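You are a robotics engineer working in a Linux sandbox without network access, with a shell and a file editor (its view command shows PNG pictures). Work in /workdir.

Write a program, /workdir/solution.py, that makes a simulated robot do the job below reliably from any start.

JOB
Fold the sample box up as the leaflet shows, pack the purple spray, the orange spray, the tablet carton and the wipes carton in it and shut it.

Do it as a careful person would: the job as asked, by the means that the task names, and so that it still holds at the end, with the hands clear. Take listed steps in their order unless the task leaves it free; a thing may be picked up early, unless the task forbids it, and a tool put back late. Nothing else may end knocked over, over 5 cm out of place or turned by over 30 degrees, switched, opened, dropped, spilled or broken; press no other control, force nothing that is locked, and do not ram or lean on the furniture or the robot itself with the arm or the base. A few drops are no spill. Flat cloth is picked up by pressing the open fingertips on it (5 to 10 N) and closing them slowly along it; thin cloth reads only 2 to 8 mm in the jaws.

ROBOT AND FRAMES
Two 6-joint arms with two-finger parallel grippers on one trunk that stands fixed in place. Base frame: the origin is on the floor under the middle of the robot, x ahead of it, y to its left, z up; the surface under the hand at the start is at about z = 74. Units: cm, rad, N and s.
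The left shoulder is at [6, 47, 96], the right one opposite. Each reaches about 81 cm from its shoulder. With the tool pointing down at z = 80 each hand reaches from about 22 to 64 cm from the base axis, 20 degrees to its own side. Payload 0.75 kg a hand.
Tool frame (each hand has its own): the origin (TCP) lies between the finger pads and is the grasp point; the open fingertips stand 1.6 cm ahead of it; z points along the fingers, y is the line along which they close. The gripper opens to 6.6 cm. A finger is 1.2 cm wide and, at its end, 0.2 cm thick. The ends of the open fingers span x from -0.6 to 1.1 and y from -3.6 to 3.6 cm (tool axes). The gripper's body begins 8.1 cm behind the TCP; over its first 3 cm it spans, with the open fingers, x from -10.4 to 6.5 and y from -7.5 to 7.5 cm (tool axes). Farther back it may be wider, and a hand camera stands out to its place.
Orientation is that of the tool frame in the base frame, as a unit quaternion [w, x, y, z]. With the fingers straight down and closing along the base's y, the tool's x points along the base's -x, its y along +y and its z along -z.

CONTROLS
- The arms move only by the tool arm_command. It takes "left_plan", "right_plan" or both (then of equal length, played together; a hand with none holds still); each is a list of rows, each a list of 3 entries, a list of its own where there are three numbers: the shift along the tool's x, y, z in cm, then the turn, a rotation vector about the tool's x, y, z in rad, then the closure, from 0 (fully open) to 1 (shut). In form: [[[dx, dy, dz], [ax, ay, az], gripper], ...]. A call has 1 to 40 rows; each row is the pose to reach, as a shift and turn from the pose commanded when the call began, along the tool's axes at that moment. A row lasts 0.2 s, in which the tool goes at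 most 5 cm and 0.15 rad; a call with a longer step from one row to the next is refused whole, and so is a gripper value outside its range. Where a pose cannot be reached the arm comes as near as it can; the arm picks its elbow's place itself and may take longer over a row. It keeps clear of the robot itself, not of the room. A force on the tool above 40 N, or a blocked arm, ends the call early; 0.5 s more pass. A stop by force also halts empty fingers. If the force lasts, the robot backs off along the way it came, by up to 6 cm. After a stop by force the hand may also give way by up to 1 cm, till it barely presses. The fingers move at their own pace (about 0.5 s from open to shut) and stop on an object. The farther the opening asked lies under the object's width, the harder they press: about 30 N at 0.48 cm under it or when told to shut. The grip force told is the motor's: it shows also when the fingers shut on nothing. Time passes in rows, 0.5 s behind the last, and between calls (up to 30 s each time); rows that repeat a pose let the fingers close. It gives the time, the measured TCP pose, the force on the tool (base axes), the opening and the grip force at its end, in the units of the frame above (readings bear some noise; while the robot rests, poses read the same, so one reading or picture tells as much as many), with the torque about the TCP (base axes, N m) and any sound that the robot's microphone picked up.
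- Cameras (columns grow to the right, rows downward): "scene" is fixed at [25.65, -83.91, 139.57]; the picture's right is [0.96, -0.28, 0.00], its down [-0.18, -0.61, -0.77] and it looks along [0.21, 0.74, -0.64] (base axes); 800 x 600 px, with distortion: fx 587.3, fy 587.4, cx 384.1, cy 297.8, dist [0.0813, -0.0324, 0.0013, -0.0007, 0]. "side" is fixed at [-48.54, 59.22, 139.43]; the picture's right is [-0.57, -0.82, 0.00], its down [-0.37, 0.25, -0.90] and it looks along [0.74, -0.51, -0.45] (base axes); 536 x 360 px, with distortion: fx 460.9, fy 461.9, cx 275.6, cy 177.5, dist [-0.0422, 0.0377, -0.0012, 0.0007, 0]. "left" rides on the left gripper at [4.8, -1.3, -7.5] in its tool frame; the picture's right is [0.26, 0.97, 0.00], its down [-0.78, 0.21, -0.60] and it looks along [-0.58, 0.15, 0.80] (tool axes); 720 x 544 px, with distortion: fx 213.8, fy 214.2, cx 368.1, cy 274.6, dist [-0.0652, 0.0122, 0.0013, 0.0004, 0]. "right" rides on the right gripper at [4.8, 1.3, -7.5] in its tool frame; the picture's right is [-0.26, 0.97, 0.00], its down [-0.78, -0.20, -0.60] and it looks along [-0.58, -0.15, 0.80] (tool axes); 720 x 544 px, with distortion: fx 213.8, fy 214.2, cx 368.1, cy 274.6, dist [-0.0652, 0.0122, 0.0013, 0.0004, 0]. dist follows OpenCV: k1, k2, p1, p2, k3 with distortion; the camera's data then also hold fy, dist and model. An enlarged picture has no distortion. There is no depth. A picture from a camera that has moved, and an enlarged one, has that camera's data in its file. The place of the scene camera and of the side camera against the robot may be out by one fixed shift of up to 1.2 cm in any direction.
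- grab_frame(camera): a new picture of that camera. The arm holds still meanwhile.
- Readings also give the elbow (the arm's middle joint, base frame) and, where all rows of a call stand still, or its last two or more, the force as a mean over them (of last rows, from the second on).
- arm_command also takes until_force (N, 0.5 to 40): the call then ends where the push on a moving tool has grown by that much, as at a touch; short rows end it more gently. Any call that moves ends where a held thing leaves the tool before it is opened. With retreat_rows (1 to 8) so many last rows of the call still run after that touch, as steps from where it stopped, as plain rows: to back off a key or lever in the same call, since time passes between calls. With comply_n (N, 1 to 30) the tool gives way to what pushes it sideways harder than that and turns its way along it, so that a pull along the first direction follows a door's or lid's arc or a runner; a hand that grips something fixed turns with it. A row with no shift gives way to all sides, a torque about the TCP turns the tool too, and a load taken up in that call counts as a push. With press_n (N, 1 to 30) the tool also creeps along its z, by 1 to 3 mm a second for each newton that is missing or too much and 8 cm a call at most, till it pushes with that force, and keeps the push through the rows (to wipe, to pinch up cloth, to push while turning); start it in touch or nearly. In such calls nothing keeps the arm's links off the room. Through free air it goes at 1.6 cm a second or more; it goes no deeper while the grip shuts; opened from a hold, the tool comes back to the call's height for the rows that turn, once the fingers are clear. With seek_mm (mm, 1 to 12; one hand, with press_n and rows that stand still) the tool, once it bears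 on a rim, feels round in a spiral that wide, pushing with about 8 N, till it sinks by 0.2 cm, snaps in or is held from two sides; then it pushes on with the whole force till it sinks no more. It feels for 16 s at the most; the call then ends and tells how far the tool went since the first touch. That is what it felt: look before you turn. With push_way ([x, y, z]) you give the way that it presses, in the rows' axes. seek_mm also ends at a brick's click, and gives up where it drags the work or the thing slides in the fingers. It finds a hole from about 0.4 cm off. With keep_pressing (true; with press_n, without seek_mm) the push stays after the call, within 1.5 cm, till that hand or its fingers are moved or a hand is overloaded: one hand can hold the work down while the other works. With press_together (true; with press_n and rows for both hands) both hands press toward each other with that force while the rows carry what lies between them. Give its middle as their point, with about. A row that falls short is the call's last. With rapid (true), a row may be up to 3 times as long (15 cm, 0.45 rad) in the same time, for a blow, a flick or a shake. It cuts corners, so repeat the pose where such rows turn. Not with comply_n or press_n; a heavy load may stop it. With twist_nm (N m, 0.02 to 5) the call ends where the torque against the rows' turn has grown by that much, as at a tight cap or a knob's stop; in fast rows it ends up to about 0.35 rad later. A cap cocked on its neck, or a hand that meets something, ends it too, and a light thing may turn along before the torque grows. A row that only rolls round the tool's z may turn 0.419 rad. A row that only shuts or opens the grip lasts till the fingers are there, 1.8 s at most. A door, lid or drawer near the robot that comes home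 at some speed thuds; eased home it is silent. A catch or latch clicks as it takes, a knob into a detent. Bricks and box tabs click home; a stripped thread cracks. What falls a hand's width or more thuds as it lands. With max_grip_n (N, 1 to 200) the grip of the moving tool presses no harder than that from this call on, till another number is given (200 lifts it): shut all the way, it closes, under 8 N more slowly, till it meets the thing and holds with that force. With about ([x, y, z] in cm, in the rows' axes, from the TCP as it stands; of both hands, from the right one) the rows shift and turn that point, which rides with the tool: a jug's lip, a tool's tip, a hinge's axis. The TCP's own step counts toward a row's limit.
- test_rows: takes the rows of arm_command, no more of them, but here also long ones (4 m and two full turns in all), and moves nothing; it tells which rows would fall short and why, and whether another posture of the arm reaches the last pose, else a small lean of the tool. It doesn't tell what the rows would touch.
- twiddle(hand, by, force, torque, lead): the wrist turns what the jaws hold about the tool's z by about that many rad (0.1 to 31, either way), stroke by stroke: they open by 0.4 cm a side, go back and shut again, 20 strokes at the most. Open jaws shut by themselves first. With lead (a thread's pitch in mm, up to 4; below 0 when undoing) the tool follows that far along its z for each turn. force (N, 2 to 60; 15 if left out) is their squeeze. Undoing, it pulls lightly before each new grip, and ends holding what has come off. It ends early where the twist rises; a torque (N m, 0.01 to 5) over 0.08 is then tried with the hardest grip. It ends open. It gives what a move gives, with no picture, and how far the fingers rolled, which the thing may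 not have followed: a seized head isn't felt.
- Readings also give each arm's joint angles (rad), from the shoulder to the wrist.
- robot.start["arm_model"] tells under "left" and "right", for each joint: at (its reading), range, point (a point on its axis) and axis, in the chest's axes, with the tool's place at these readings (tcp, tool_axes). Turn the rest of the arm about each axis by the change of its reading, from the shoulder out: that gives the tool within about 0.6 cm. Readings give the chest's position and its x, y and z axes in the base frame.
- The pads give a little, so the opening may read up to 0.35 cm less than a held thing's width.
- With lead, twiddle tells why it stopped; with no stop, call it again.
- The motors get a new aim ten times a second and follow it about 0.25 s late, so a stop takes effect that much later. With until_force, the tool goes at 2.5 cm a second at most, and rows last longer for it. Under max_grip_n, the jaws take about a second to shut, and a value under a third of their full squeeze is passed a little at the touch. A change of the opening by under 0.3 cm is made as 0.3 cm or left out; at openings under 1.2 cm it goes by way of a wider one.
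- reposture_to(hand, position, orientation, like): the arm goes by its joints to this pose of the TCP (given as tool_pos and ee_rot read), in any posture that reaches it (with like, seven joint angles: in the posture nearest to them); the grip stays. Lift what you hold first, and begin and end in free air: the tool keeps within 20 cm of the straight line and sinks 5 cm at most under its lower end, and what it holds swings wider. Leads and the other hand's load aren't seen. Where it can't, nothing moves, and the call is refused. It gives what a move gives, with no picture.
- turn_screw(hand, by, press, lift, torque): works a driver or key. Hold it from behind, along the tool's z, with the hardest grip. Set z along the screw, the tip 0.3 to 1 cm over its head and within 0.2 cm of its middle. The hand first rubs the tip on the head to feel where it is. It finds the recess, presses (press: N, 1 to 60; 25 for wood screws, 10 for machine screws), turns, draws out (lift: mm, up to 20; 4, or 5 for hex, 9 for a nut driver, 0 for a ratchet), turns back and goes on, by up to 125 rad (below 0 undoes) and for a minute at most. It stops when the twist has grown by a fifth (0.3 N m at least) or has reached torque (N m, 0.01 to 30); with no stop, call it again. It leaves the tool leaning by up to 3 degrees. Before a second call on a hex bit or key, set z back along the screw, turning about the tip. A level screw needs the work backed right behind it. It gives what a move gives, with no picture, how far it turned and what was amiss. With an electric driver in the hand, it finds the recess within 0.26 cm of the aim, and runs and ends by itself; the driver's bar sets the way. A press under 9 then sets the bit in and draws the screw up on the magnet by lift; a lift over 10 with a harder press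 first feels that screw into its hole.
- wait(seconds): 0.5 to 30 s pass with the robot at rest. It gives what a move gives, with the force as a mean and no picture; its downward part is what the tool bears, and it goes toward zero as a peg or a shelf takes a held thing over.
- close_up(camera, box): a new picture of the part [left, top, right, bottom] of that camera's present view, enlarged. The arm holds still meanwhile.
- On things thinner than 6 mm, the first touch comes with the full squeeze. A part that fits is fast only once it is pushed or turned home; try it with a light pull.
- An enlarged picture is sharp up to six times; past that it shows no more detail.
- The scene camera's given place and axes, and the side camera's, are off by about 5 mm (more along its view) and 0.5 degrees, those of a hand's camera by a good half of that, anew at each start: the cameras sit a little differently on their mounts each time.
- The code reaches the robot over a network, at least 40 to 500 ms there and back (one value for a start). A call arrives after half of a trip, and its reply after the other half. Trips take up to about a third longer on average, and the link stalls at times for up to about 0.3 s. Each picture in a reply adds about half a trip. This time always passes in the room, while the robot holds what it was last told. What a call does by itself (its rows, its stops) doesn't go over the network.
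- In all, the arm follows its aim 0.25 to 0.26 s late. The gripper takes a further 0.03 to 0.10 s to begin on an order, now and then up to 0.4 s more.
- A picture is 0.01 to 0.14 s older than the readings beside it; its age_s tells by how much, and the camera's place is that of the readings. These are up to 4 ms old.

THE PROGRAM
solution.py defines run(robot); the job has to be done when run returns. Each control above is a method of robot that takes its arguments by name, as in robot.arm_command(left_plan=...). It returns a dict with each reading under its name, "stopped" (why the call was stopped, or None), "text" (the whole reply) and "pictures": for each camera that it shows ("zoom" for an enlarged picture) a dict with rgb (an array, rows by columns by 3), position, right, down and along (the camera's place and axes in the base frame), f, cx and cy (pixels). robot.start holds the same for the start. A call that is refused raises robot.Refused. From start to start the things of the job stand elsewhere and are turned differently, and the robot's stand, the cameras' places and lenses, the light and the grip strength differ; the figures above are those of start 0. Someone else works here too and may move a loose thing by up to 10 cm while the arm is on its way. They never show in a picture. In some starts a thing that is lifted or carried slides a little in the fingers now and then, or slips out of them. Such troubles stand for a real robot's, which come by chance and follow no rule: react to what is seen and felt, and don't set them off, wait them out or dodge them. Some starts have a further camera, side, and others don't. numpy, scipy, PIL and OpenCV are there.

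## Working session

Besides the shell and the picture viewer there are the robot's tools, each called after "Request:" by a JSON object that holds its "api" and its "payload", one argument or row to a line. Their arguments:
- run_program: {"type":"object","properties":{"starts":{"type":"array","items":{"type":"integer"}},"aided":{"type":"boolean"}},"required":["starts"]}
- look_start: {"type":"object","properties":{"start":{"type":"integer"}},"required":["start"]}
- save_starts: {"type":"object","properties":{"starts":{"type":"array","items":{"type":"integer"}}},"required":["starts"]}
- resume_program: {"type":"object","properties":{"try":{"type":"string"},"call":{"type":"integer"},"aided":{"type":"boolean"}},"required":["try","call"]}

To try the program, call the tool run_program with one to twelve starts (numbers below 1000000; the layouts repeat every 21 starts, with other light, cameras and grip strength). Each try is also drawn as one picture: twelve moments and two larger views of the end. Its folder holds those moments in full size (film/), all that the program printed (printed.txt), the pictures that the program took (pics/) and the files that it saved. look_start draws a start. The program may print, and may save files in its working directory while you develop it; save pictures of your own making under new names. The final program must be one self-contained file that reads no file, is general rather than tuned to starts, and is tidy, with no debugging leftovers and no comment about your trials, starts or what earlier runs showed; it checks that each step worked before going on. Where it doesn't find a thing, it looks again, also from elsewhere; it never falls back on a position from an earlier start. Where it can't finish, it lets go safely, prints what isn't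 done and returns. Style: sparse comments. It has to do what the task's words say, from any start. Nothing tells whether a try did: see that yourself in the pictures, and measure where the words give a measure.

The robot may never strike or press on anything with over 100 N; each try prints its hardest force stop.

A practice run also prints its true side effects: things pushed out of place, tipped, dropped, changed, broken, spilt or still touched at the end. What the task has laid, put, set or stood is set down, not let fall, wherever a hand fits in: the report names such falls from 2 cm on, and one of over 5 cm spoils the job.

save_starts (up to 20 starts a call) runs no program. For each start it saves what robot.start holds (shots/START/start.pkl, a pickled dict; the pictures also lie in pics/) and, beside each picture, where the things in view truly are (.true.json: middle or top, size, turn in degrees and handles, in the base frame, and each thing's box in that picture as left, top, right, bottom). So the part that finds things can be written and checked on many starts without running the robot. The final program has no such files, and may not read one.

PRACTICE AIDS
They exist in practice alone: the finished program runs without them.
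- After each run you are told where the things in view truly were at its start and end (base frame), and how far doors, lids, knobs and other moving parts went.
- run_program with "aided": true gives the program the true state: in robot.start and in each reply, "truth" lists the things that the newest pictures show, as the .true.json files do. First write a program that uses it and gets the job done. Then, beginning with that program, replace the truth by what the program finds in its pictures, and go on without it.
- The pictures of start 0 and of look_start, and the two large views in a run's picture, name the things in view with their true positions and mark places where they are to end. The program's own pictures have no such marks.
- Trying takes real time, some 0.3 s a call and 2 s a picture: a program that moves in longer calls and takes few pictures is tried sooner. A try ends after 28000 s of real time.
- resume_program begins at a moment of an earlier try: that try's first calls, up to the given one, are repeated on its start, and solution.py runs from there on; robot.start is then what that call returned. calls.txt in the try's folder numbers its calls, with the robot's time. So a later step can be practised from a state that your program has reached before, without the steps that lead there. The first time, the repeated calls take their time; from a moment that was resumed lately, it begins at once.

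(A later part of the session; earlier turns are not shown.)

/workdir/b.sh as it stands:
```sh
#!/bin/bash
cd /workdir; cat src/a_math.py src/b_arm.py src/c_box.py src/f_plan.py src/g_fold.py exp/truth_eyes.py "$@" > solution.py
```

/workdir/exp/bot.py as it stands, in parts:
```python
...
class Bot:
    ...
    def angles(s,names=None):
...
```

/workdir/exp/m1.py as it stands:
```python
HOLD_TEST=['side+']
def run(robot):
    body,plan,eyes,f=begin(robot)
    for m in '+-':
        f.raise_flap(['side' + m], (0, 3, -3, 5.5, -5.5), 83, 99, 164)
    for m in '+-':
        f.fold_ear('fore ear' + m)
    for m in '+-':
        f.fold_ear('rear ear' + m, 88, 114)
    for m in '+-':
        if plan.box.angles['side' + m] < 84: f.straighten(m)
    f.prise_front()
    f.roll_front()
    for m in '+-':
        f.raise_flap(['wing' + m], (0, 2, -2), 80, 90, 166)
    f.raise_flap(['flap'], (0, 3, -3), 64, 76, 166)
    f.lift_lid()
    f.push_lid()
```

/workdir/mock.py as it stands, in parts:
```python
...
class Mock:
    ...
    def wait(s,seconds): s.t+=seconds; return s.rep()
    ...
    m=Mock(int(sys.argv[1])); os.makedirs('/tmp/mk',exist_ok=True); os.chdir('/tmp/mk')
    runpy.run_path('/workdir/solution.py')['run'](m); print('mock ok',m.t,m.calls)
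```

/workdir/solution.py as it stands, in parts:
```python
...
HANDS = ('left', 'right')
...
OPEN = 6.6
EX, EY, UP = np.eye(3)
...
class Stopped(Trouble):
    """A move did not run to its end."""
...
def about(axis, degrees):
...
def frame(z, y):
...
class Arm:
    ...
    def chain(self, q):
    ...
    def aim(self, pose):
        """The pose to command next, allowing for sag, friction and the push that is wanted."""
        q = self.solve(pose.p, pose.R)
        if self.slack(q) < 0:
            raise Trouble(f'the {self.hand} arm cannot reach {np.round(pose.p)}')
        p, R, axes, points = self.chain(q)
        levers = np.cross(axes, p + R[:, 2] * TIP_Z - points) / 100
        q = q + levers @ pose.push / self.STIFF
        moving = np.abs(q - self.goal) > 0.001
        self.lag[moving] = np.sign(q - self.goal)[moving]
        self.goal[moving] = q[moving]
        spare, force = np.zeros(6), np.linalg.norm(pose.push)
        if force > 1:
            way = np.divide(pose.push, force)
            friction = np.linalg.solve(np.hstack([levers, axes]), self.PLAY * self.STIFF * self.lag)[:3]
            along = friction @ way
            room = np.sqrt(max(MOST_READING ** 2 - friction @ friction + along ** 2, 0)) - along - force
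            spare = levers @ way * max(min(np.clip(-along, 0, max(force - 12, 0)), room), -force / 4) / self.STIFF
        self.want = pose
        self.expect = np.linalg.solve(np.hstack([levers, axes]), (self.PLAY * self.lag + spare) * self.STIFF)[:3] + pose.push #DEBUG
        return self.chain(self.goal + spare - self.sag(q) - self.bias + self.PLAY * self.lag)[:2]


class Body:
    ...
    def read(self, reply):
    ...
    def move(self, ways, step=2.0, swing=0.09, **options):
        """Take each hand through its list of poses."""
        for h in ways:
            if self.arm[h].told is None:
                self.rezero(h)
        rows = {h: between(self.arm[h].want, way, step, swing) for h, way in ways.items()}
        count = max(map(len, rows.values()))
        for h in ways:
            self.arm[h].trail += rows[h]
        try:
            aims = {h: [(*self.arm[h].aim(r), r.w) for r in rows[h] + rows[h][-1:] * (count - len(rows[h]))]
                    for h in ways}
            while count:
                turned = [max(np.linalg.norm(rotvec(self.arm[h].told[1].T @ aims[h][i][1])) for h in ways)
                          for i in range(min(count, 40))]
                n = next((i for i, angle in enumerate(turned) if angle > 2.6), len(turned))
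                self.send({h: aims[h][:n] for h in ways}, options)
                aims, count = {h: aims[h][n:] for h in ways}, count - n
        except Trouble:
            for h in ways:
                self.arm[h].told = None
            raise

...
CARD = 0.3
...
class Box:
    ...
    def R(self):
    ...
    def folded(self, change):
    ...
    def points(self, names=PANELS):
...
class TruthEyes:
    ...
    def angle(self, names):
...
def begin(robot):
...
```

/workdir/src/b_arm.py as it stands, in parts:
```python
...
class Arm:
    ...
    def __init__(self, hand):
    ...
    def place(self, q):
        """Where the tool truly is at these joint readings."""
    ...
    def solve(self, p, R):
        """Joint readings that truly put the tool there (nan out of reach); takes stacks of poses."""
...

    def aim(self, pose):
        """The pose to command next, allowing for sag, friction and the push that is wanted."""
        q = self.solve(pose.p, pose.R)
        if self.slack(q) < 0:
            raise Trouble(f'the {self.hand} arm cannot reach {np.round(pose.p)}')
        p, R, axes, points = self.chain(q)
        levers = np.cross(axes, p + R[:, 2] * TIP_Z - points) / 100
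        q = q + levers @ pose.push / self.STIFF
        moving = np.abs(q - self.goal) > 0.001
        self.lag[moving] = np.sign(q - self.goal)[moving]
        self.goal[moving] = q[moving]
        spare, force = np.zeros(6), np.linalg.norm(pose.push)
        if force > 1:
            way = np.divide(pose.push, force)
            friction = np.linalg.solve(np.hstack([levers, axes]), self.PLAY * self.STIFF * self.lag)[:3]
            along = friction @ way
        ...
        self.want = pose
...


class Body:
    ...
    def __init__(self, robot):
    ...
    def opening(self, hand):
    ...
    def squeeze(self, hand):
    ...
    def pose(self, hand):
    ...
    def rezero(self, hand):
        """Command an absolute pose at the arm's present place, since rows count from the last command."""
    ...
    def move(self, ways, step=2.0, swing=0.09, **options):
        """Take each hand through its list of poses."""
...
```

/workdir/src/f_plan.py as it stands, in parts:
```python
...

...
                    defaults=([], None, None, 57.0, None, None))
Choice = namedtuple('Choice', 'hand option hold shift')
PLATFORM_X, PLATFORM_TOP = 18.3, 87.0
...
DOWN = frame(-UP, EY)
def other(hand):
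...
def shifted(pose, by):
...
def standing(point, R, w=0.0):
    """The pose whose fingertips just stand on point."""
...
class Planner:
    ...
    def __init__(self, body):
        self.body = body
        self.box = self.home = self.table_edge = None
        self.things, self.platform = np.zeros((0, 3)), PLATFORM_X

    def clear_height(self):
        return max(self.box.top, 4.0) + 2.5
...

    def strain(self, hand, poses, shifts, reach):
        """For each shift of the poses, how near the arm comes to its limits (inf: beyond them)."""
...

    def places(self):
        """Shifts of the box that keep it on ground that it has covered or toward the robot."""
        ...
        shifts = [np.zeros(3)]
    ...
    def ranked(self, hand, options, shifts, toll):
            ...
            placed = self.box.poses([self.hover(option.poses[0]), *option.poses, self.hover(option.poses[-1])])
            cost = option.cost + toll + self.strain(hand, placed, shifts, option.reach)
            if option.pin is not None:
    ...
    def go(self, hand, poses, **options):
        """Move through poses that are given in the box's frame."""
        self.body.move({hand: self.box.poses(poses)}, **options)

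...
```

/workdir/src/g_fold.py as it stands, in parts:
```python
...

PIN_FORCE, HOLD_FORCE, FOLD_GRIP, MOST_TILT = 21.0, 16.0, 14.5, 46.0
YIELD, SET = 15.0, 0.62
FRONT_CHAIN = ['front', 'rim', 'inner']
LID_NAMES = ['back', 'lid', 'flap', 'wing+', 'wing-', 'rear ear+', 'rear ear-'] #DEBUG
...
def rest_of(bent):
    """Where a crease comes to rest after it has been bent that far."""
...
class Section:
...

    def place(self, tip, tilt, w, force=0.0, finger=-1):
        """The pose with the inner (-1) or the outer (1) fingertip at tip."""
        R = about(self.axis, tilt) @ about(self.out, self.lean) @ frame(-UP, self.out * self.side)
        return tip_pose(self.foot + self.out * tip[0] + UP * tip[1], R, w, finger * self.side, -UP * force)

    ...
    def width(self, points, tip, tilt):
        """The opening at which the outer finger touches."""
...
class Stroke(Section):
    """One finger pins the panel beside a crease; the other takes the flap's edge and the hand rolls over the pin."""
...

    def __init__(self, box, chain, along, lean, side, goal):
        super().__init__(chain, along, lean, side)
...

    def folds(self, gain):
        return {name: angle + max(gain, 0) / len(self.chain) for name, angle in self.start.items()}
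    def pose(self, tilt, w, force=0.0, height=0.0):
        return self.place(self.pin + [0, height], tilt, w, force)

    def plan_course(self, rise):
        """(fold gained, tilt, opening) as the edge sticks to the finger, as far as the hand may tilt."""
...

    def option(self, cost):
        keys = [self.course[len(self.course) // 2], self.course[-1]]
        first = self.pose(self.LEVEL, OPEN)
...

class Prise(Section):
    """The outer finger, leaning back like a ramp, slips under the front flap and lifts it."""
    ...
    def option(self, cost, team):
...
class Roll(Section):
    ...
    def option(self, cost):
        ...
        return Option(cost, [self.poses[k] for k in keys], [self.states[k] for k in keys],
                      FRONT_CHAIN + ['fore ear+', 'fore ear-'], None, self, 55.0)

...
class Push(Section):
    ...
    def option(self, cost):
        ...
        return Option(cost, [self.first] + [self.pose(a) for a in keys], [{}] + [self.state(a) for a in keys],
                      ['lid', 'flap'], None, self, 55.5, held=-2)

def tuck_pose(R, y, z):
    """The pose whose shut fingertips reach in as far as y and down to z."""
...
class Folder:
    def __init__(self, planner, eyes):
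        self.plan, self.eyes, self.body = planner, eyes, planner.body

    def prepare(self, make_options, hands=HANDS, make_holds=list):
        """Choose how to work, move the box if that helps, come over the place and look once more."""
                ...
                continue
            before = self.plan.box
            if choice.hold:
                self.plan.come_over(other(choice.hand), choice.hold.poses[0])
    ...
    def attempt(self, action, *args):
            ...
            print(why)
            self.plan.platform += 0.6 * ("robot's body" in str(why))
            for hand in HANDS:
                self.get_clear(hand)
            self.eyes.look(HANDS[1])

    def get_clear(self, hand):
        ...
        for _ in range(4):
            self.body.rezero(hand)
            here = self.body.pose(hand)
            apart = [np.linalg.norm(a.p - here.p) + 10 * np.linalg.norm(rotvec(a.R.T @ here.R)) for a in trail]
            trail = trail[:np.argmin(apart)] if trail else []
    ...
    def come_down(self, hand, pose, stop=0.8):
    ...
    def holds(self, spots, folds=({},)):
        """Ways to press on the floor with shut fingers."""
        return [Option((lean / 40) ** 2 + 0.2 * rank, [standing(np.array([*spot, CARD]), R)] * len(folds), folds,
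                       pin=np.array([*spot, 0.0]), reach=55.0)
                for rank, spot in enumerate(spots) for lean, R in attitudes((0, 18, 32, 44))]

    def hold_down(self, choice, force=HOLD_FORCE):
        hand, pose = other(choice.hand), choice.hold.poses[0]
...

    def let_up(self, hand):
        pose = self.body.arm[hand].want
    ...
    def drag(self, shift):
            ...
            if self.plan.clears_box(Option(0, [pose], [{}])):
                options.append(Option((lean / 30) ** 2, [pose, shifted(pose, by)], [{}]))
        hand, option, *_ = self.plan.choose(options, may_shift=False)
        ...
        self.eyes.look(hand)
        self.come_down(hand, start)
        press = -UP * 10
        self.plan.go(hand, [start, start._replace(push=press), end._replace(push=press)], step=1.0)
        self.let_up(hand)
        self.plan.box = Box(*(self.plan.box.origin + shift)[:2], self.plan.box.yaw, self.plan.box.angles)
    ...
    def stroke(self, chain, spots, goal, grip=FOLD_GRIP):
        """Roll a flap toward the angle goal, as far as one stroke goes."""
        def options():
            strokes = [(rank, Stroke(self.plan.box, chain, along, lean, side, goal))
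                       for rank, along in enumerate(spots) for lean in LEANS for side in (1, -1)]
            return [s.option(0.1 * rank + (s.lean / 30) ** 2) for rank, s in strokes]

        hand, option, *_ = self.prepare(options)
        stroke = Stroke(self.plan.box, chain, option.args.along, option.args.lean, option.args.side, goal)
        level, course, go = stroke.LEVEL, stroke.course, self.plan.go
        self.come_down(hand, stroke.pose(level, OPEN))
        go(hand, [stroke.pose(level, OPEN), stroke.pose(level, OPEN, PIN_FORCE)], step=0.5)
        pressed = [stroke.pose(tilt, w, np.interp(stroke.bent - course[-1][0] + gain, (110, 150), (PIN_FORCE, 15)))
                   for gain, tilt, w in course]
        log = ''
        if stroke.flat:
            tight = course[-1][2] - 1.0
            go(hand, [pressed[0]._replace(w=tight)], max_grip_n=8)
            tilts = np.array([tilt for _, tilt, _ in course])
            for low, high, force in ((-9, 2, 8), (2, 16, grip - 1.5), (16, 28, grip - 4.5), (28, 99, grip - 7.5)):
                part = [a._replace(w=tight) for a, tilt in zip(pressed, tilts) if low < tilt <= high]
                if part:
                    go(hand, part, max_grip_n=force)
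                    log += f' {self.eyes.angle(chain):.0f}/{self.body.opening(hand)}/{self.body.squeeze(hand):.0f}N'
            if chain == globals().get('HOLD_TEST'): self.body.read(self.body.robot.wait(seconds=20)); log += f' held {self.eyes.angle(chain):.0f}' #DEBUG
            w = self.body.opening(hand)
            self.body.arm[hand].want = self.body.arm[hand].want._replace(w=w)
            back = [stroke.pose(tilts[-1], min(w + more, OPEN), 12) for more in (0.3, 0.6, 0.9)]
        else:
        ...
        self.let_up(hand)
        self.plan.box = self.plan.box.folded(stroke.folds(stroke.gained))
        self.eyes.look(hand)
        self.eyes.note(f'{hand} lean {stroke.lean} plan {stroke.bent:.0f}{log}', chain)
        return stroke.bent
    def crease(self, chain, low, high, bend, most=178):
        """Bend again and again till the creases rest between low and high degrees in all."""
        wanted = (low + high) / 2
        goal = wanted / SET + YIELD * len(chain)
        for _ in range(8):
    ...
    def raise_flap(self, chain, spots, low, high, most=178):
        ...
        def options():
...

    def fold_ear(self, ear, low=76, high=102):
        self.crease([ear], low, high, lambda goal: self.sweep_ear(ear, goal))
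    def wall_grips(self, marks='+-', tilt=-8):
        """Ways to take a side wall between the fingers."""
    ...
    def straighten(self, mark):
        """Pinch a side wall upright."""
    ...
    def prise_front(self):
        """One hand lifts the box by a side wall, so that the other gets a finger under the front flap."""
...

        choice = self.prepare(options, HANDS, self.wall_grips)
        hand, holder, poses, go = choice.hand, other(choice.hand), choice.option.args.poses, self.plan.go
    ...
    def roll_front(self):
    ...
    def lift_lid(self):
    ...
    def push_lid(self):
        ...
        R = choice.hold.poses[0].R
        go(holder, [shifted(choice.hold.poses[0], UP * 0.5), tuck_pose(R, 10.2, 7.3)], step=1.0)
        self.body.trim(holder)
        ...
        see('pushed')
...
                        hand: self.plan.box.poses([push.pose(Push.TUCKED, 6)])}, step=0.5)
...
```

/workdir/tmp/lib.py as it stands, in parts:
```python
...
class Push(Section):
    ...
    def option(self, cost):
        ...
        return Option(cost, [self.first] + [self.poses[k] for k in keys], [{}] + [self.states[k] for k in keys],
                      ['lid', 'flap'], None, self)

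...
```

Request:
{"api": "run_program", "payload": {
  "starts": [9],
  "aided": true
}}

```text
start 9: the program ran to its end; ended at 293 s after 221 calls; force stops 2, the hardest at 46 N; side effects: none; picture: runs/062_start9/film.png
truly, at the start (base frame, cm): sample box middle [38.3, -8.9, 74.1], turned 176.0 degrees; purple spray middle [27.6, 26.2, 76.1], turned -92.0 degrees; sample box inside top [38.3, -9.1, 74.3], turned 176.0 degrees; orange spray middle [27.4, 19.8, 76.1], turned -92.0 degrees; tablet carton middle [50.3, 14.1, 75.1], turned 4.0 degrees; wipes carton middle [51.7, 25.2, 75.0], turned 37.0 degrees; bottle rest middle [27.4, 23.0, 74.6], turned -92.0 degrees; sample box right side middle [26.3, -8.1, 74.1], turned to 0.0 degrees (shut 90.0, open 0.0); sample box right front ear middle [27.0, 2.6, 74.1], turned to -0.0 degrees (shut 90.0, open 0.0); sample box inner wall middle [39.4, 7.0, 74.1], turned to 0.0 degrees (shut 90.0, open 0.0); sample box right back ear middle [25.6, -18.6, 74.1], turned to 0.0 degrees (shut 90.0, open 0.0); sample box front wall middle [39.0, 1.6, 74.1], turned to -0.0 degrees (shut 90.0, open 0.0); sample box wall top middle [39.2, 4.4, 74.1], turned to -0.0 degrees (shut 90.0, open 0.0); sample box back wall middle [37.6, -19.5, 74.1], turned to -0.0 degrees (shut 90.0, open 0.0); sample box left side middle [50.3, -9.7, 74.1], turned to 0.0 degrees (shut 90.0, open 0.0); sample box right lid wing middle [25.9, -29.1, 74.1], turned to 0.0 degrees (shut 90.0, open 0.0)
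truly, at the end (base frame, cm): sample box middle [37.1, -9.3, 74.2], turned 178.0 degrees; purple spray middle [27.6, 26.2, 76.1], turned -92.0 degrees; sample box inside top [37.1, -9.5, 74.3], turned 178.0 degrees; orange spray middle [27.4, 19.8, 76.1], turned -92.0 degrees; tablet carton middle [50.3, 14.1, 75.1], turned 4.0 degrees; wipes carton middle [51.7, 25.2, 75.0], turned 37.0 degrees; sample box right back ear middle [25.4, -18.9, 76.5], turned to -39.3 degrees (shut 90.0, open 0.0); sample box right side middle [27.4, -9.0, 76.6], turned to 89.6 degrees (shut 90.0, open 0.0); sample box back wall middle [36.8, -19.9, 74.2], turned to 0.0 degrees (shut 90.0, open 0.0); sample box right front ear middle [25.9, 1.1, 76.5], turned to -39.2 degrees (shut 90.0, open 0.0); sample box right lid wing middle [25.4, -29.9, 74.2], turned to 0.0 degrees (shut 90.0, open 0.0); sample box lid middle [36.5, -29.9, 74.2], turned to -0.0 degrees (shut 90.0, open 0.0); sample box left side middle [46.7, -9.6, 76.6], turned to 91.5 degrees (shut 90.0, open 0.0); sample box front wall middle [37.4, 1.2, 74.2], turned to 0.3 degrees (shut 90.0, open 0.0); sample box left back ear middle [48.2, -19.5, 76.6], turned to -41.4 degrees (shut 90.0, open 0.0); sample box wall top middle [37.5, 4.0, 74.2], turned to 0.0 degrees (shut 90.0, open 0.0)
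truly, parts that move: sample box right side turns from 90 (shut) to 0 (open) degrees: 0 at the start, 0 to 161.5 on the way, 89.6 at the end; sample box right front ear turns from 90 (shut) to 0 (open) degrees: -0 at the start, -78.9 to -0 on the way, -39.2 at the end; sample box inner wall turns from 90 (shut) to 0 (open) degrees: 0 at the start, 0 to 0 on the way, -0 at the end; sample box right back ear turns from 90 (shut) to 0 (open) degrees: 0 at the start, -78.9 to 0.2 on the way, -39.3 at the end; sample box front wall turns from 90 (shut) to 0 (open) degrees: -0 at the start, -0 to 0.3 on the way, 0.3 at the end; sample box wall top turns from 90 (shut) to 0 (open) degrees: -0 at the start, -0 to -0 on the way, 0 at the end; sample box back wall turns from 90 (shut) to 0 (open) degrees: -0 at the start, -0 to 0.1 on the way, 0 at the end; sample box left side turns from 90 (shut) to 0 (open) degrees: 0 at the start, 0 to 161.7 on the way, 91.5 at the end
ight [-15. -15.  31.] exp [-15. -16.  24.] push -21 off [-0.41 -0.08  0.04] lag [-1  1 -1] 2
   F right [-14. -14.  26.] exp [-16. -15.  25.] push -21 off [-0.23  0.01  0.03] lag [-1  1 -1] 3
   F right [-17.  -7.  20.] exp [-18. -14.  24.] push -21 off [-0.37  0.07 -0.04] lag [-1  1 -1] 8
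   F right [-7.  0. 18.] exp [-20. -14.  24.] push -21 off [-0.49  0.14 -0.11] lag [-1  1 -1] 6
   F right [-16.  -5.  22.] exp [-24. -14.  25.] push -21 off [-0.57  0.17 -0.14] lag [-1  1 -1] 9
   F right [12.  9.  2.] exp [25. 14.  3.] push -12 off [-0.18 -0.   -0.07] lag [ 1 -1  1] 4
right lean -12 plan 62 4/5.81/9N 22/5.4/10N 34/5.03/7N 48/4.11/19N | (40.7,-10.1,-4) side-=21
   F right [ 2.  0. 36.] exp [ 2.  6. 29.] push -21 off [ 0.02 -0.17  0.1 ] lag [-1  1  1] 7
   F right [ 2. -2.  4.] exp [-27. -15.  24.] push -18 off [-1.47  0.45  1.18] lag [-1  1 -1] 40
a move was stopped: stopped in row 36 (right hand): the force on the tool passed its limit at 41 N (the readings are from after the stop); the commanded pose is now the measured one
   F right [17. 13.  3.] exp [23. 22.  1.] push -10 off [ 0.56 -0.14  0.06] lag [ 1 -1  1] 8
   F right [ 2.  1. 32.] exp [ 2.  6. 29.] push -21 off [ 0.01 -0.08  0.08] lag [-1  1  1] 7
   F right [-18. -11.  19.] exp [-26. -15.  24.] push -18 off [-0.42  0.03 -0.22] lag [-1  1 -1] 39
   F right [11.  9.  4.] exp [16. 15.  3.] push -12 off [0.22 0.05 0.15] lag [ 1 -1  1] 35
right lean -12 plan 129 130/1.7(2.08)/0N | (40.2,-9.7,-4) side-=67
   F right [17. 12.  6.] exp [21. 22.  4.] push -10 off [ 0.68 -0.23  0.09] lag [ 1 -1  1] 8
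   F right [ 3. -2. 35.] exp [ 2.  6. 29.] push -21 off [ 0.15 -0.06  0.14] lag [-1  1  1] 7
   F right [-2. -1.  4.] exp [-26. -14.  22.] push -15 off [-4.42  0.15 -0.06] lag [-1  1 -1] 40
a move was stopped: stopped in row 2 (right hand): the force on the tool passed its limit at 46 N (the readings are from after the stop); the commanded pose is now the measured one
   F right [-1. -4. 33.] exp [ 2.  6. 29.] push -21 off [ 0.01 -0.19  0.12] lag [-1  1  1] 7
   F right [-13.  -5.  14.] exp [-26. -14.  22.] push -15 off [-0.42  0.06  0.04] lag [-1  1 -1] 40
   F right [-8. -2. 16.] exp [-26. -14.  22.] push -15 off [-0.39  0.   -0.02] lag [-1  1 -1] 1
   F right [11.  8.  6.] exp [16. 15.  2.] push -12 off [ 0.27 -0.03  0.09] lag [ 1 -1  1] 39
right lean -12 plan 166 162/1.29(1.09)/18N | (37.1,-9.3,-2) side-=90
end | (37.1,-9.3,-2) side+=92 side-=90 fore ear+=-41 fore ear-=-39 rear ear+=-41 rear ear-=-39
```

```bash
cd /workdir; head -32 runs/062_start9/printed.txt | cut -c1-130
```

```text
   F right [14. 13.  5.] exp [17. 21.  3.] push -10 off [ 0.63 -0.06  0.09] lag [ 1 -1  1] 11
   F right [-9. -7. 32.] exp [ 8.  8. 29.] push -21 off [-0.16 -0.13  0.06] lag [-1  1  1] 7
   F right [11.  7. 14.] exp [26. 18. 10.] push -21 off [ 0.13 -0.18  0.05] lag [ 1 -1  1] 2
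   F right [13.  8. 13.] exp [25. 18. 10.] push -21 off [ 0.13 -0.18  0.02] lag [ 1 -1  1] 3
   F right [11.  7. 19.] exp [21. 17. 15.] push -21 off [ 0.1  -0.14  0.  ] lag [ 1 -1  1] 8
   F right [10.  5. 22.] exp [18. 18. 18.] push -21 off [ 0.15 -0.11  0.06] lag [ 1 -1  1] 6
   F right [ 8.  4. 25.] exp [ 7.  6. 29.] push -21 off [ 0.26 -0.04 -0.03] lag [1 1 1] 9
   F right [-1. -0.  8.] exp [-7. -6.  2.] push -12 off [0.17 0.03 0.  ] lag [-1 -1 -1] 4
right lean 0 plan 62 5/6.18/7N 24/6.03/11N 39/5.85/8N 59/5.33/5N | (31.5,-10.8,0) side+=26
   F right [-6. -3. 29.] exp [ 8.  8. 29.] push -21 off [ 0.12 -0.05  0.05] lag [-1  1  1] 7
   F right [ 7.  2. 23.] exp [ 7.  7. 28.] push -18 off [ 0.39 -0.07 -0.01] lag [1 1 1] 40
   F right [ 8.  5. 23.] exp [ 7.  7. 28.] push -18 off [ 0.27 -0.05 -0.1 ] lag [1 1 1] 2
   F right [-15. -12.  17.] exp [-25. -18.  15.] push -12 off [ 0.02 -0.02  0.05] lag [-1  1 -1] 37
right lean 0 plan 128 129/1.52(1.77)/0N | (31.3,-10.9,0) side+=69
   F right [-6. -5. 31.] exp [ 7.  8. 29.] push -21 off [ 0.03 -0.06  0.07] lag [-1  1  1] 7
   F right [ 7.  4. 21.] exp [ 7.  8. 25.] push -15 off [ 0.36 -0.01  0.02] lag [1 1 1] 40
   F right [-15. -11.  18.] exp [-23. -17.  16.] push -12 off [-0.06  0.06  0.04] lag [-1  1 -1] 39
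right lean 0 plan 166 162/1.41(1.09)/24N | (31.2,-10.8,-1) side+=88
   F right [-1. -1. 32.] exp [ 7.  8. 29.] push -21 off [-0.03 -0.02  0.06] lag [-1  1  1] 7
   F right [ 5.  2. 23.] exp [ 6.  8. 25.] push -15 off [ 0.39 -0.03  0.11] lag [1 1 1] 35
   F right [-12.  -9.  15.] exp [-23. -17.  16.] push -12 off [-0.06  0.11  0.05] lag [-1  1 -1] 36
right lean 0 plan 168 162/1.44(0.99)/23N | (31.2,-10.7,-1) side+=93
   F right [-18. -12.  16.] exp [-23. -22.  14.] push -10 off [-0.57  0.44  0.07] lag [-1  1 -1] 11
   F right [-16. -13.  14.] exp [-24. -22.  13.] push -10 off [-0.56  0.31  0.07] lag [-1  1 -1] 5
   F right [-3. -4. 32.] exp [ 2.  6. 29.] push -21 off [ 0.   -0.14  0.12] lag [-1  1  1] 7
   F right [-15. -15.  31.] exp [-15. -16.  24.] push -21 off [-0.41 -0.08  0.04] lag [-1  1 -1] 2
   F right [-14. -14.  26.] exp [-16. -15.  25.] push -21 off [-0.23  0.01  0.03] lag [-1  1 -1] 3
   F right [-17.  -7.  20.] exp [-18. -14.  24.] push -21 off [-0.37  0.07 -0.04] lag [-1  1 -1] 8
   F right [-7.  0. 18.] exp [-20. -14.  24.] push -21 off [-0.49  0.14 -0.11] lag [-1  1 -1] 6
   F right [-16.  -5.  22.] exp [-24. -14.  25.] push -21 off [-0.57  0.17 -0.14] lag [-1  1 -1] 9
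   F right [12.  9.  2.] exp [25. 14.  3.] push -12 off [-0.18 -0.   -0.07] lag [ 1 -1  1] 4
right lean -12 plan 62 4/5.81/9N 22/5.4/10N 34/5.03/7N 48/4.11/19N | (40.7,-10.1,-4) side-=21
```

```bash
cd /workdir
./b.sh exp/m1.py; python3 - <<'E' > /dev/null
s=open('/workdir/solution.py').read()
s=s.replace("        return self.chain(self.goal + spare","        self.peak=max(getattr(self,'peak',(0,)),(round(np.linalg.norm(self.expect)),round(force),round(float(np.linalg.norm(points[3]-points[0])),1)))\n        return self.chain(self.goal + spare")
s=s.replace("            while count:\n","            import inspect\n            for h in ways:\n                if self.arm[h].peak[0]>35: print('PEAK',h,self.arm[h].peak,[f.function for f in inspect.stack()[1:5]])\n                self.arm[h].peak=(0,)\n            while count:\n")
open('/workdir/solution.py','w').write(s)
E
python3 mock.py 9 2>&1 | grep PEAK | cut -c1-120
```

```text
PEAK right (36, 21, 30.0) ['go', 'stroke', '<lambda>', 'attempt']
PEAK right (36, 21, 40.3) ['go', 'stroke', '<lambda>', 'attempt']
PEAK right (38, 19, 48.5) ['go', 'stroke', '<lambda>', 'attempt']
PEAK right (39, 19, 49.7) ['go', 'stroke', '<lambda>', 'attempt']
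PEAK left (38, 0, 52.4) ['go', 'sweep_ear', '<lambda>', 'attempt']
PEAK left (38, 0, 52.4) ['go', 'sweep_ear', '<lambda>', 'attempt']
PEAK right (36, 10, 50.8) ['go', 'drag', 'prepare', 'roll_front']
PEAK left (36, 12, 46.3) ['go', 'roll_front', 'run', '<module>']
PEAK left (36, 12, 47.1) ['go', 'roll_front', 'run', '<module>']
PEAK left (38, 6, 50.6) ['go', 'roll_front', 'run', '<module>']
PEAK left (40, 22, 50.2) ['go', 'roll_front', 'run', '<module>']
PEAK right (37, 10, 51.4) ['go', 'drag', 'prepare', 'stroke']
PEAK right (36, 0, 51.6) ['travel', 'come_over', 'prepare', 'stroke']
PEAK right (36, 21, 42.9) ['go', 'stroke', '<lambda>', 'attempt']
PEAK right (36, 19, 45.4) ['go', 'stroke', '<lambda>', 'attempt']
PEAK right (36, 21, 42.7) ['go', 'stroke', '<lambda>', 'attempt']
```

```bash
cd /workdir; python3 - <<'E'
s=open('src/b_arm.py').read()
s=s.replace("""    def aim(self, pose):""","""    def reading(self, q, ways, push):
        \"\"\"The force that would be read, friction and all, while the joints move those ways; takes stacks.\"\"\"
        waist, shoulder, elbow, _, wrist, _ = np.moveaxis(100 * self.PLAY * self.STIFF * self.sign * ways, -1, 0)
        heading, a, b = q[..., 0] * self.sign[0], q[..., 1] + self.CRANK, q[..., 1] + q[..., 2]
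        shoulder, elbow = shoulder - wrist * np.cos(q[..., 3]), elbow - wrist * np.cos(q[..., 3])
        r, z = self.UPPER * np.sin(a) + self.FORE * np.sin(b), self.UPPER * np.cos(a) + self.FORE * np.cos(b)
        size = self.FORE * self.UPPER * np.sin(a - b)
        out, round_ = (elbow * r - shoulder * self.FORE * np.sin(b)) / size, waist / r
        force = [out * np.cos(heading) - round_ * np.sin(heading), out * np.sin(heading) + round_ * np.cos(heading),
                 (elbow * z - shoulder * self.FORE * np.cos(b)) / size]
        return np.linalg.norm(np.stack(force, -1) + push, axis=-1)

    def aim(self, pose):""")
open('src/b_arm.py','w').write(s)

s=open('src/f_plan.py').read()
s=s.replace("""Option = namedtuple('Option', 'cost poses folds touches pin args reach team held',
                    defaults=([], None, None, 57.0, None, None))""","""Option = namedtuple('Option', 'cost poses folds touches pin args team held', defaults=([], None, None, None, None))""")
old=s[s.index("    def strain(self"):s.index("    def places(self")]
new='''    def strain(self, hand, poses, shifts):
        """For each shift of the poses, how near the arm comes to its stops and to a stop by force (inf: beyond)."""
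        arm = self.body.arm[hand]
        p, push = np.array([a.p for a in poses]) + shifts[:, None], np.array([a.push for a in poses], float)
        q = arm.solve(p, np.broadcast_to([a.R for a in poses], p.shape + (3,)))
        slack, steps = arm.slack(q).min(1), np.diff(q, axis=1)
        ways = np.clip(steps / 0.015, -1, 1)
        peak = np.hstack([arm.reading(q[:, :-1], ways, np.minimum(np.abs(push[:-1]), np.abs(push[1:])) * np.sign(push[1:])),
                          arm.reading(q[:, 1:], ways, push[1:]),
                          arm.reading(q[:, [0, -1]], np.array([0, 1, -1, 0, 0.5, 0]), 0)]).max(1) + self.caution
        cost = (np.maximum(0.25 - slack, 0) * 6) ** 2 + (np.maximum(peak - 29, 0) / 4.5) ** 3
        return np.where((slack > 0.06) & (np.abs(steps) < 2.0).all((1, 2)) & (peak < 42 + self.caution), cost, np.inf)

'''
s=s.replace(old,new)
s=s.replace("self.strain(hand, placed, shifts, option.reach)","self.strain(hand, placed, shifts)\n            cost += 3 * sum(hand == who and np.trace(R.T @ option.poses[0].R) > 2.97 for who, R in self.failed)")
s=s.replace("        self.things, self.platform = np.zeros((0, 3)), PLATFORM_X\n","        self.things, self.platform = np.zeros((0, 3)), PLATFORM_X\n        self.caution, self.failed, self.nudge = 0.0, [], dict.fromkeys(HANDS, 0.0)\n")
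s=s.replace("""        self.body.move({hand: self.box.poses(poses)}, **options)""","""        self.body.move({hand: [a._replace(p=a.p + UP * self.nudge[hand]) for a in self.box.poses(poses)]}, **options)""")
s=s.replace("""        self.body.rezero(hand)
        self.body.arm[hand].trail = []
        self.body.move({hand: self.route""","""        self.body.rezero(hand)
        self.body.arm[hand].trail, self.nudge[hand] = [], 0.0
        self.body.move({hand: self.route""")
open('src/f_plan.py','w').write(s)

s=open('src/g_fold.py').read()
s=s.replace("PIN_FORCE, HOLD_FORCE, FOLD_GRIP, MOST_TILT = 21.0, 16.0, 14.5, 46.0","PIN_FORCE, HOLD_FORCE, FOLD_GRIP, MOST_TILT = 21.0, 15.5, 14.5, 46.0")
s=s.replace("""    def place(self, tip, tilt, w, force=0.0, finger=-1):""","""    def place(self, tip, tilt, w, force=0.0, finger=-1, swing=0.0):""")
s=s.replace("about(self.axis, tilt) @ about(self.out, self.lean) @ frame(-UP, self.out * self.side)\n        return tip_pose","about(self.axis, tilt) @ about(self.out, self.lean + swing) @ frame(-UP, self.out * self.side)\n        return tip_pose")
old=s[s.index("    def __init__(self, box, chain, along, lean, side, goal):"):s.index("    def folds(self, gain):")]
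new='''    def __init__(self, box, chain, goal, along, lean=0, swing=0, side=1):
        super().__init__(chain, along, lean, side)
        self.start, self.swing = {name: box.angles[name] for name in chain}, swing
        faces = self.faces(self.start)
        self.flat = faces[-1, 0, -1, 1] < 1.5
        self.force = PIN_FORCE if self.flat else HOLD_FORCE
        self.pin = np.array([max(self.width(faces, [0, CARD], self.LEVEL) + 0.45 - OPEN, -4.6), CARD])
        self.course = self.plan_course(max(goal - sum(self.start.values()), 2.0))
        self.bent = sum(self.start.values()) + self.course[-1][0]
        self.gained = len(chain) * rest_of(self.bent / len(chain)) - sum(self.start.values())

'''
s=s.replace(old,new)
s=s.replace("""        return self.place(self.pin + [0, height], tilt, w, force)""","""        return self.place(self.pin + [0, height], tilt, w, force, swing=self.swing * (tilt - self.LEVEL) / MOST_TILT)

    def way_out(self):
        _, tilt, w = self.course[-1]
        if self.flat:
            return [self.pose(tilt, min(w + more, OPEN), 12) for more in (0.3, 0.6, 0.9)]
        return [self.pose(tilt, max(w, 4.0), 10), self.pose(min(tilt, 26), OPEN, 6)]""")
old=s[s.index("    def option(self, cost):\n        keys = [self.course[len"):s.index("class Prise(Section)")]
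new='''    def option(self, cost, lean, swing, side):
        self.lean, self.swing, self.side = lean, swing, side
        keys = [self.course[k] for k in (0, len(self.course) // 2, -1)]
        poses = [self.pose(tilt, w if gain else OPEN, self.force) for gain, tilt, w in keys] + self.way_out()[-1:]
        return Option(cost, poses, [self.folds(g) for g in [k[0] for k in keys] + [self.gained]], self.chain,
                      self.foot + self.out * self.pin[0], (self.along, lean, swing, side))


'''
s=s.replace(old,new)
s=s.replace("None, self, 55.0)","None, self)").replace("None, self, 55.5, held=-2)","None, self, held=-2)").replace(", reach=55.0","")
old=s[s.index("    def hold_down(self"):s.index("    def let_up(self")]
new='''    def press(self, hand, pose, force):
        """Feel for the card under a pose, then press on it."""
        self.come_down(hand, pose)
        self.plan.go(hand, [pose._replace(push=(0, 0, 0)), pose._replace(push=-UP * 7)], step=0.5)
        miss = self.body.pose(hand).p[2] - self.body.arm[hand].want.p[2]
        if miss > 0.7:
            raise Stopped(f'the {hand} hand has come down on something')
        self.plan.nudge[hand] = np.clip(miss, -0.4, 0.4)
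        self.plan.go(hand, [pose._replace(push=-UP * force)], step=0.5)

    def hold_down(self, choice, force=HOLD_FORCE):
        self.press(other(choice.hand), choice.hold.poses[0], force)

'''
s=s.replace(old,new)
s=s.replace("""            self.plan.platform += 0.6 * ("robot's body" in str(why))
""","""            self.plan.platform += 0.6 * ("robot's body" in str(why))
            self.plan.caution = min(self.plan.caution + 0.7 * ('passed its limit' in str(why)), 4.0)
            self.plan.failed.append(self.chosen)
""")
s=s.replace("""            before = self.plan.box
""","""            before, self.chosen = self.plan.box, (choice.hand, choice.option.poses[0].R)
""")
s=s.replace("self.plan, self.eyes, self.body = planner, eyes, planner.body","self.plan, self.eyes, self.body = planner, eyes, planner.body\n        self.chosen = (None, DOWN)")
s=s.replace("""                options.append(Option((lean / 30) ** 2, [pose, shifted(pose, by)], [{}]))""","""                pose = pose._replace(push=-UP * 9)
                options.append(Option((lean / 30) ** 2, [pose, pose._replace(p=pose.p + by)], [{}]))""")
s=s.replace("""        self.come_down(hand, start)
        press = -UP * 10
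        self.plan.go(hand, [start, start._replace(push=press), end._replace(push=press)], step=1.0)
""","""        self.press(hand, start, 9)
        self.plan.go(hand, [end], step=1.0)
""")
old=s[s.index("        def options():\n            strokes = [(rank"):s.index("        self.plan.box = self.plan.box.folded(stroke.folds(stroke.gained))")]
new='''        def options():
            strokes = [Stroke(self.plan.box, chain, goal, along) for along in spots]
            return [stroke.option(0.1 * rank + (a / 40) ** 2 + (b / 50) ** 2 + abs(b - a) / 60, a * way, (b - a) * way, side)
                    for rank, stroke in enumerate(strokes) for a, b in SWINGS for way in (1, -1) for side in (1, -1)]

        hand, option, *_ = self.prepare(options)
        stroke, go = Stroke(self.plan.box, chain, goal, *option.args), self.plan.go
        self.press(hand, stroke.pose(stroke.LEVEL, OPEN), stroke.force)
        pressed = [stroke.pose(tilt, w, stroke.force) for _, tilt, w in stroke.course]
        log = f' nudge {self.plan.nudge[hand]:.2f}'
        if stroke.flat:
            tight = pressed[-1].w - 1.0
            go(hand, [pressed[0]._replace(w=tight)], max_grip_n=8)
            for low, high, force in ((-9, 2, 8), (2, 16, grip - 1.5), (16, 28, grip - 4.5), (28, 99, grip - 7.5)):
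                part = [a._replace(w=tight) for a, (_, tilt, _) in zip(pressed, stroke.course) if low < tilt <= high]
                if part:
                    go(hand, part, max_grip_n=force)
                    log += f' {self.eyes.angle(chain):.0f}/{self.body.opening(hand)}/{self.body.squeeze(hand):.0f}N'
            stroke.course[-1] = (*stroke.course[-1][:2], self.body.opening(hand))
            self.body.arm[hand].want = self.body.arm[hand].want._replace(w=self.body.opening(hand))
        else:
            go(hand, [a._replace(w=a.w - 0.2) for a in pressed], max_grip_n=25)
            log += f' {self.eyes.angle(chain):.0f}/{self.body.opening(hand)}({pressed[-1].w:.2f})/{self.body.squeeze(hand):.0f}N'
        go(hand, stroke.way_out())
        self.let_up(hand)
'''
s=s.replace(old,new)
s=s.replace("f'{hand} lean {stroke.lean} plan","f'{hand} lean {stroke.lean}{stroke.swing:+} plan")
s=s.replace("FRONT_CHAIN = ['front'","SWINGS = [(4, 4), (4, 20), (4, 36), (14, 14), (14, 30), (14, 42), (20, 4), (24, 24), (24, 42), (34, 4), (34, 18), (34, 34),\n          (42, 14), (42, 28), (42, 42)]\nFRONT_CHAIN = ['front'")
s=s.replace("""        wanted = (low + high) / 2
""","""        wanted, self.plan.failed = (low + high) / 2, []
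""")
# prise: grip at the wall's own lean, upright at the end
s=s.replace("choice = self.prepare(options, HANDS, self.wall_grips)","choice = self.prepare(options, HANDS, lambda: self.wall_grips('+-', 0))")
s=s.replace("""        self.body.move({holder: self.plan.box.poses([tuck_pose(R, 6.8, 5.8)._replace(push=-EY * 3)]),""","""        self.body.move({holder: self.plan.box.poses([tuck_pose(R, 6.8, 5.8)._replace(push=-EY * 3)]),""")
s=s.replace("""        go(holder, [shifted(choice.hold.poses[0], UP * 0.5), tuck_pose""","""        go(holder, [shifted(choice.hold.poses[0], UP * 0.5), tuck_pose""")
s=s.replace("            if chain == globals().get('HOLD_TEST'): self.body.read(self.body.robot.wait(seconds=20)); log += f' held {self.eyes.angle(chain):.0f}' #DEBUG\n","")
s=s.replace("""        return [Option((lean / 40) ** 2 + 0.2 * rank, [standing(np.array([*spot, CARD]), R)] * len(folds), folds,
                       pin=np.array([*spot, 0.0]))""","""        return [Option((lean / 40) ** 2 + 0.2 * rank, [standing(np.array([*spot, CARD]), R)._replace(push=-UP * HOLD_FORCE)]
                       * len(folds), folds, pin=np.array([*spot, 0.0]))""")
s=s.replace("def fold_ear(self, ear, low=76, high=102):","def fold_ear(self, ear, low=85, high=108):")
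open('src/g_fold.py','w').write(s)
E
grep -n "reach" src/g_fold.py | head; cat > exp/m1.py <<'E'
def run(robot):
    body,plan,eyes,f=begin(robot)
    for m in '+-':
        f.raise_flap(['side' + m], (0, 3, -3, 5.5, -5.5), 87, 101, 165)
    for ear in ('fore ear+', 'fore ear-', 'rear ear+', 'rear ear-'):
        f.fold_ear(ear)
    for m in '+-':
        if plan.box.angles['side' + m] < 86: f.straighten(m)
    f.prise_front()
    for m in '+-':
        if plan.box.angles['side' + m] < 86: f.straighten(m)
    f.roll_front()
    for m in '+-':
        f.raise_flap(['wing' + m], (0, 2, -2), 78, 92, 166)
    f.raise_flap(['flap'], (0, 3, -3), 60, 78, 166)
    f.lift_lid()
    f.push_lid()
E
cat > peak.sh <<'X'
#!/bin/bash
# mock run that prints predicted force peaks
cd /workdir; cp solution.py /tmp/sol_keep.py; python3 - <<'E' > /dev/null
s=open('/workdir/solution.py').read()
s=s.replace("        return self.chain(self.goal + spare","        self.peak=max(getattr(self,'peak',(0,)),(round(np.linalg.norm(self.expect)),round(force),round(float(np.linalg.norm(points[3]-points[0])),1)))\n        return self.chain(self.goal + spare")
s=s.replace("            while count:\n","            import inspect\n            for h in ways:\n                if self.arm[h].peak[0]>35: print('PEAK',h,self.arm[h].peak,[f.function for f in inspect.stack()[1:4]])\n                self.arm[h].peak=(0,)\n            while count:\n")
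open('/workdir/solution.py','w').write(s)
E
python3 mock.py $1 2>&1; cp /tmp/sol_keep.py solution.py
X
chmod +x peak.sh; ./b.sh exp/m1.py; time ./peak.sh 9 | grep -v "^  " | cut -c1-130
```

```text
44:    def reach(points, tip, tilt):
51:        across, up = self.reach(points, tip, tilt)
84:        depth = self.reach(self.faces(self.start)[-1, 0, -1], self.pin, self.LEVEL)[1][0]
95:            across, up = self.reach(faces[-1], self.pin, tilt)
210:    """The pose whose shut fingertips reach in as far as y and down to z."""
right lean 4+0 plan 62 nudge -0.40 0/4.4450987749438555/0N 0/4.4450987749438555/0N 0/4.4450987749438555/0N 0/4.4450987749438555/0N
right lean 4+0 plan 128 nudge -0.40 29/1.7179737410960507(1.92)/0N | (29.3,-10.9,-4) side+=70
right lean 4+0 plan 165 nudge -0.40 70/0.9879581616762699(1.19)/0N | (29.3,-10.9,-4) side+=93
PEAK right (38, 21, 48.3) ['go', 'stroke', '<lambda>']
PEAK right (38, 21, 48.3) ['go', 'stroke', '<lambda>']
PEAK right (38, 21, 46.9) ['go', 'stroke', '<lambda>']
right lean -4-32 plan 62 nudge -0.40 0/4.4450987749438555/0N 0/4.4450987749438555/0N 0/4.4450987749438555/0N 0/4.4450987749438555/
right lean -4-16 plan 128 nudge -0.40 29/1.7179737410960507(1.92)/0N | (38.3,-10.9,-4) side-=70
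PEAK right (36, 16, 48.0) ['go', 'stroke', '<lambda>']
right lean -42+28 plan 165 nudge -0.40 70/0.9879581616762699(1.19)/0N | (36.8,-10.9,-4) side-=93
left ear plan 171 bent (0, 93) | (27.8,-6.9,-4) side+=93 fore ear+=96
left ear plan 171 bent (0, 93) | (33.8,-6.9,-4) side-=93 fore ear-=96
right ear plan 171 bent (0, 93) | (33.8,-6.9,-4) side+=93 rear ear+=96
right ear plan 171 bent (0, 93) | (33.8,-6.9,-4) side-=93 rear ear-=96
left prise | (33.8,-6.9,-4) front=27 rim=0 inner=0 side+=93 side-=93
PEAK left (36, 12, 46.3) ['go', 'roll_front', 'run']
PEAK left (36, 12, 47.1) ['go', 'roll_front', 'run']
PEAK left (38, 6, 50.6) ['go', 'roll_front', 'run']
PEAK left (40, 22, 50.2) ['go', 'roll_front', 'run']
left front lean -42 | (36.8,-6.9,-4) front=90 rim=79 inner=100
right lean -14+0 plan 75 nudge -0.40 0/3.9037765995594875/0N 0/3.9037765995594875/0N 0/3.9037765995594875/0N 0/3.9037765995594875/
right lean -14+0 plan 152 nudge -0.40 37/1.3192863204524363(1.52)/0N | (36.8,-6.9,-4) wing+=85
right lean 20-16 plan 75 nudge -0.35 0/3.9037765995594875/0N 0/3.9037765995594875/0N 0/3.9037765995594875/0N 0/3.9037765995594875/
right lean 20-16 plan 152 nudge -0.36 37/1.3192863204524363(1.52)/0N | (38.3,-10.9,-4) wing-=85
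PEAK right (36, 21, 45.7) ['go', 'stroke', '<lambda>']
PEAK right (36, 21, 45.7) ['go', 'stroke', '<lambda>']
PEAK right (36, 21, 42.8) ['go', 'stroke', '<lambda>']
right lean -34+30 plan 74 nudge -0.40 0/3.9249880317201797/0N 0/3.9249880317201797/0N 0/3.9249880317201797/0N 0/3.9249880317201797
right lean -34+30 plan 126 nudge -0.40 37/2.5589502626572833(2.76)/0N | (38.3,-10.9,-4) flap=69
lift | (30.8,-8.9,-4) back=33 lid=0 flap=69 rear ear+=96 rear ear-=96 wing+=85 wing-=85
before -12 -45 [[-1.0, -0.0, -0.0], [0.0, 0.8, -0.6], [0.0, -0.6, -0.8]] | (30.8,-8.9,-4) back=33 lid=0 flap=69 rear ear+=96 rear 
mock ok 880.9999999999995 342
real	0m26.868s
user	0m26.375s
sys	0m0.137s
```

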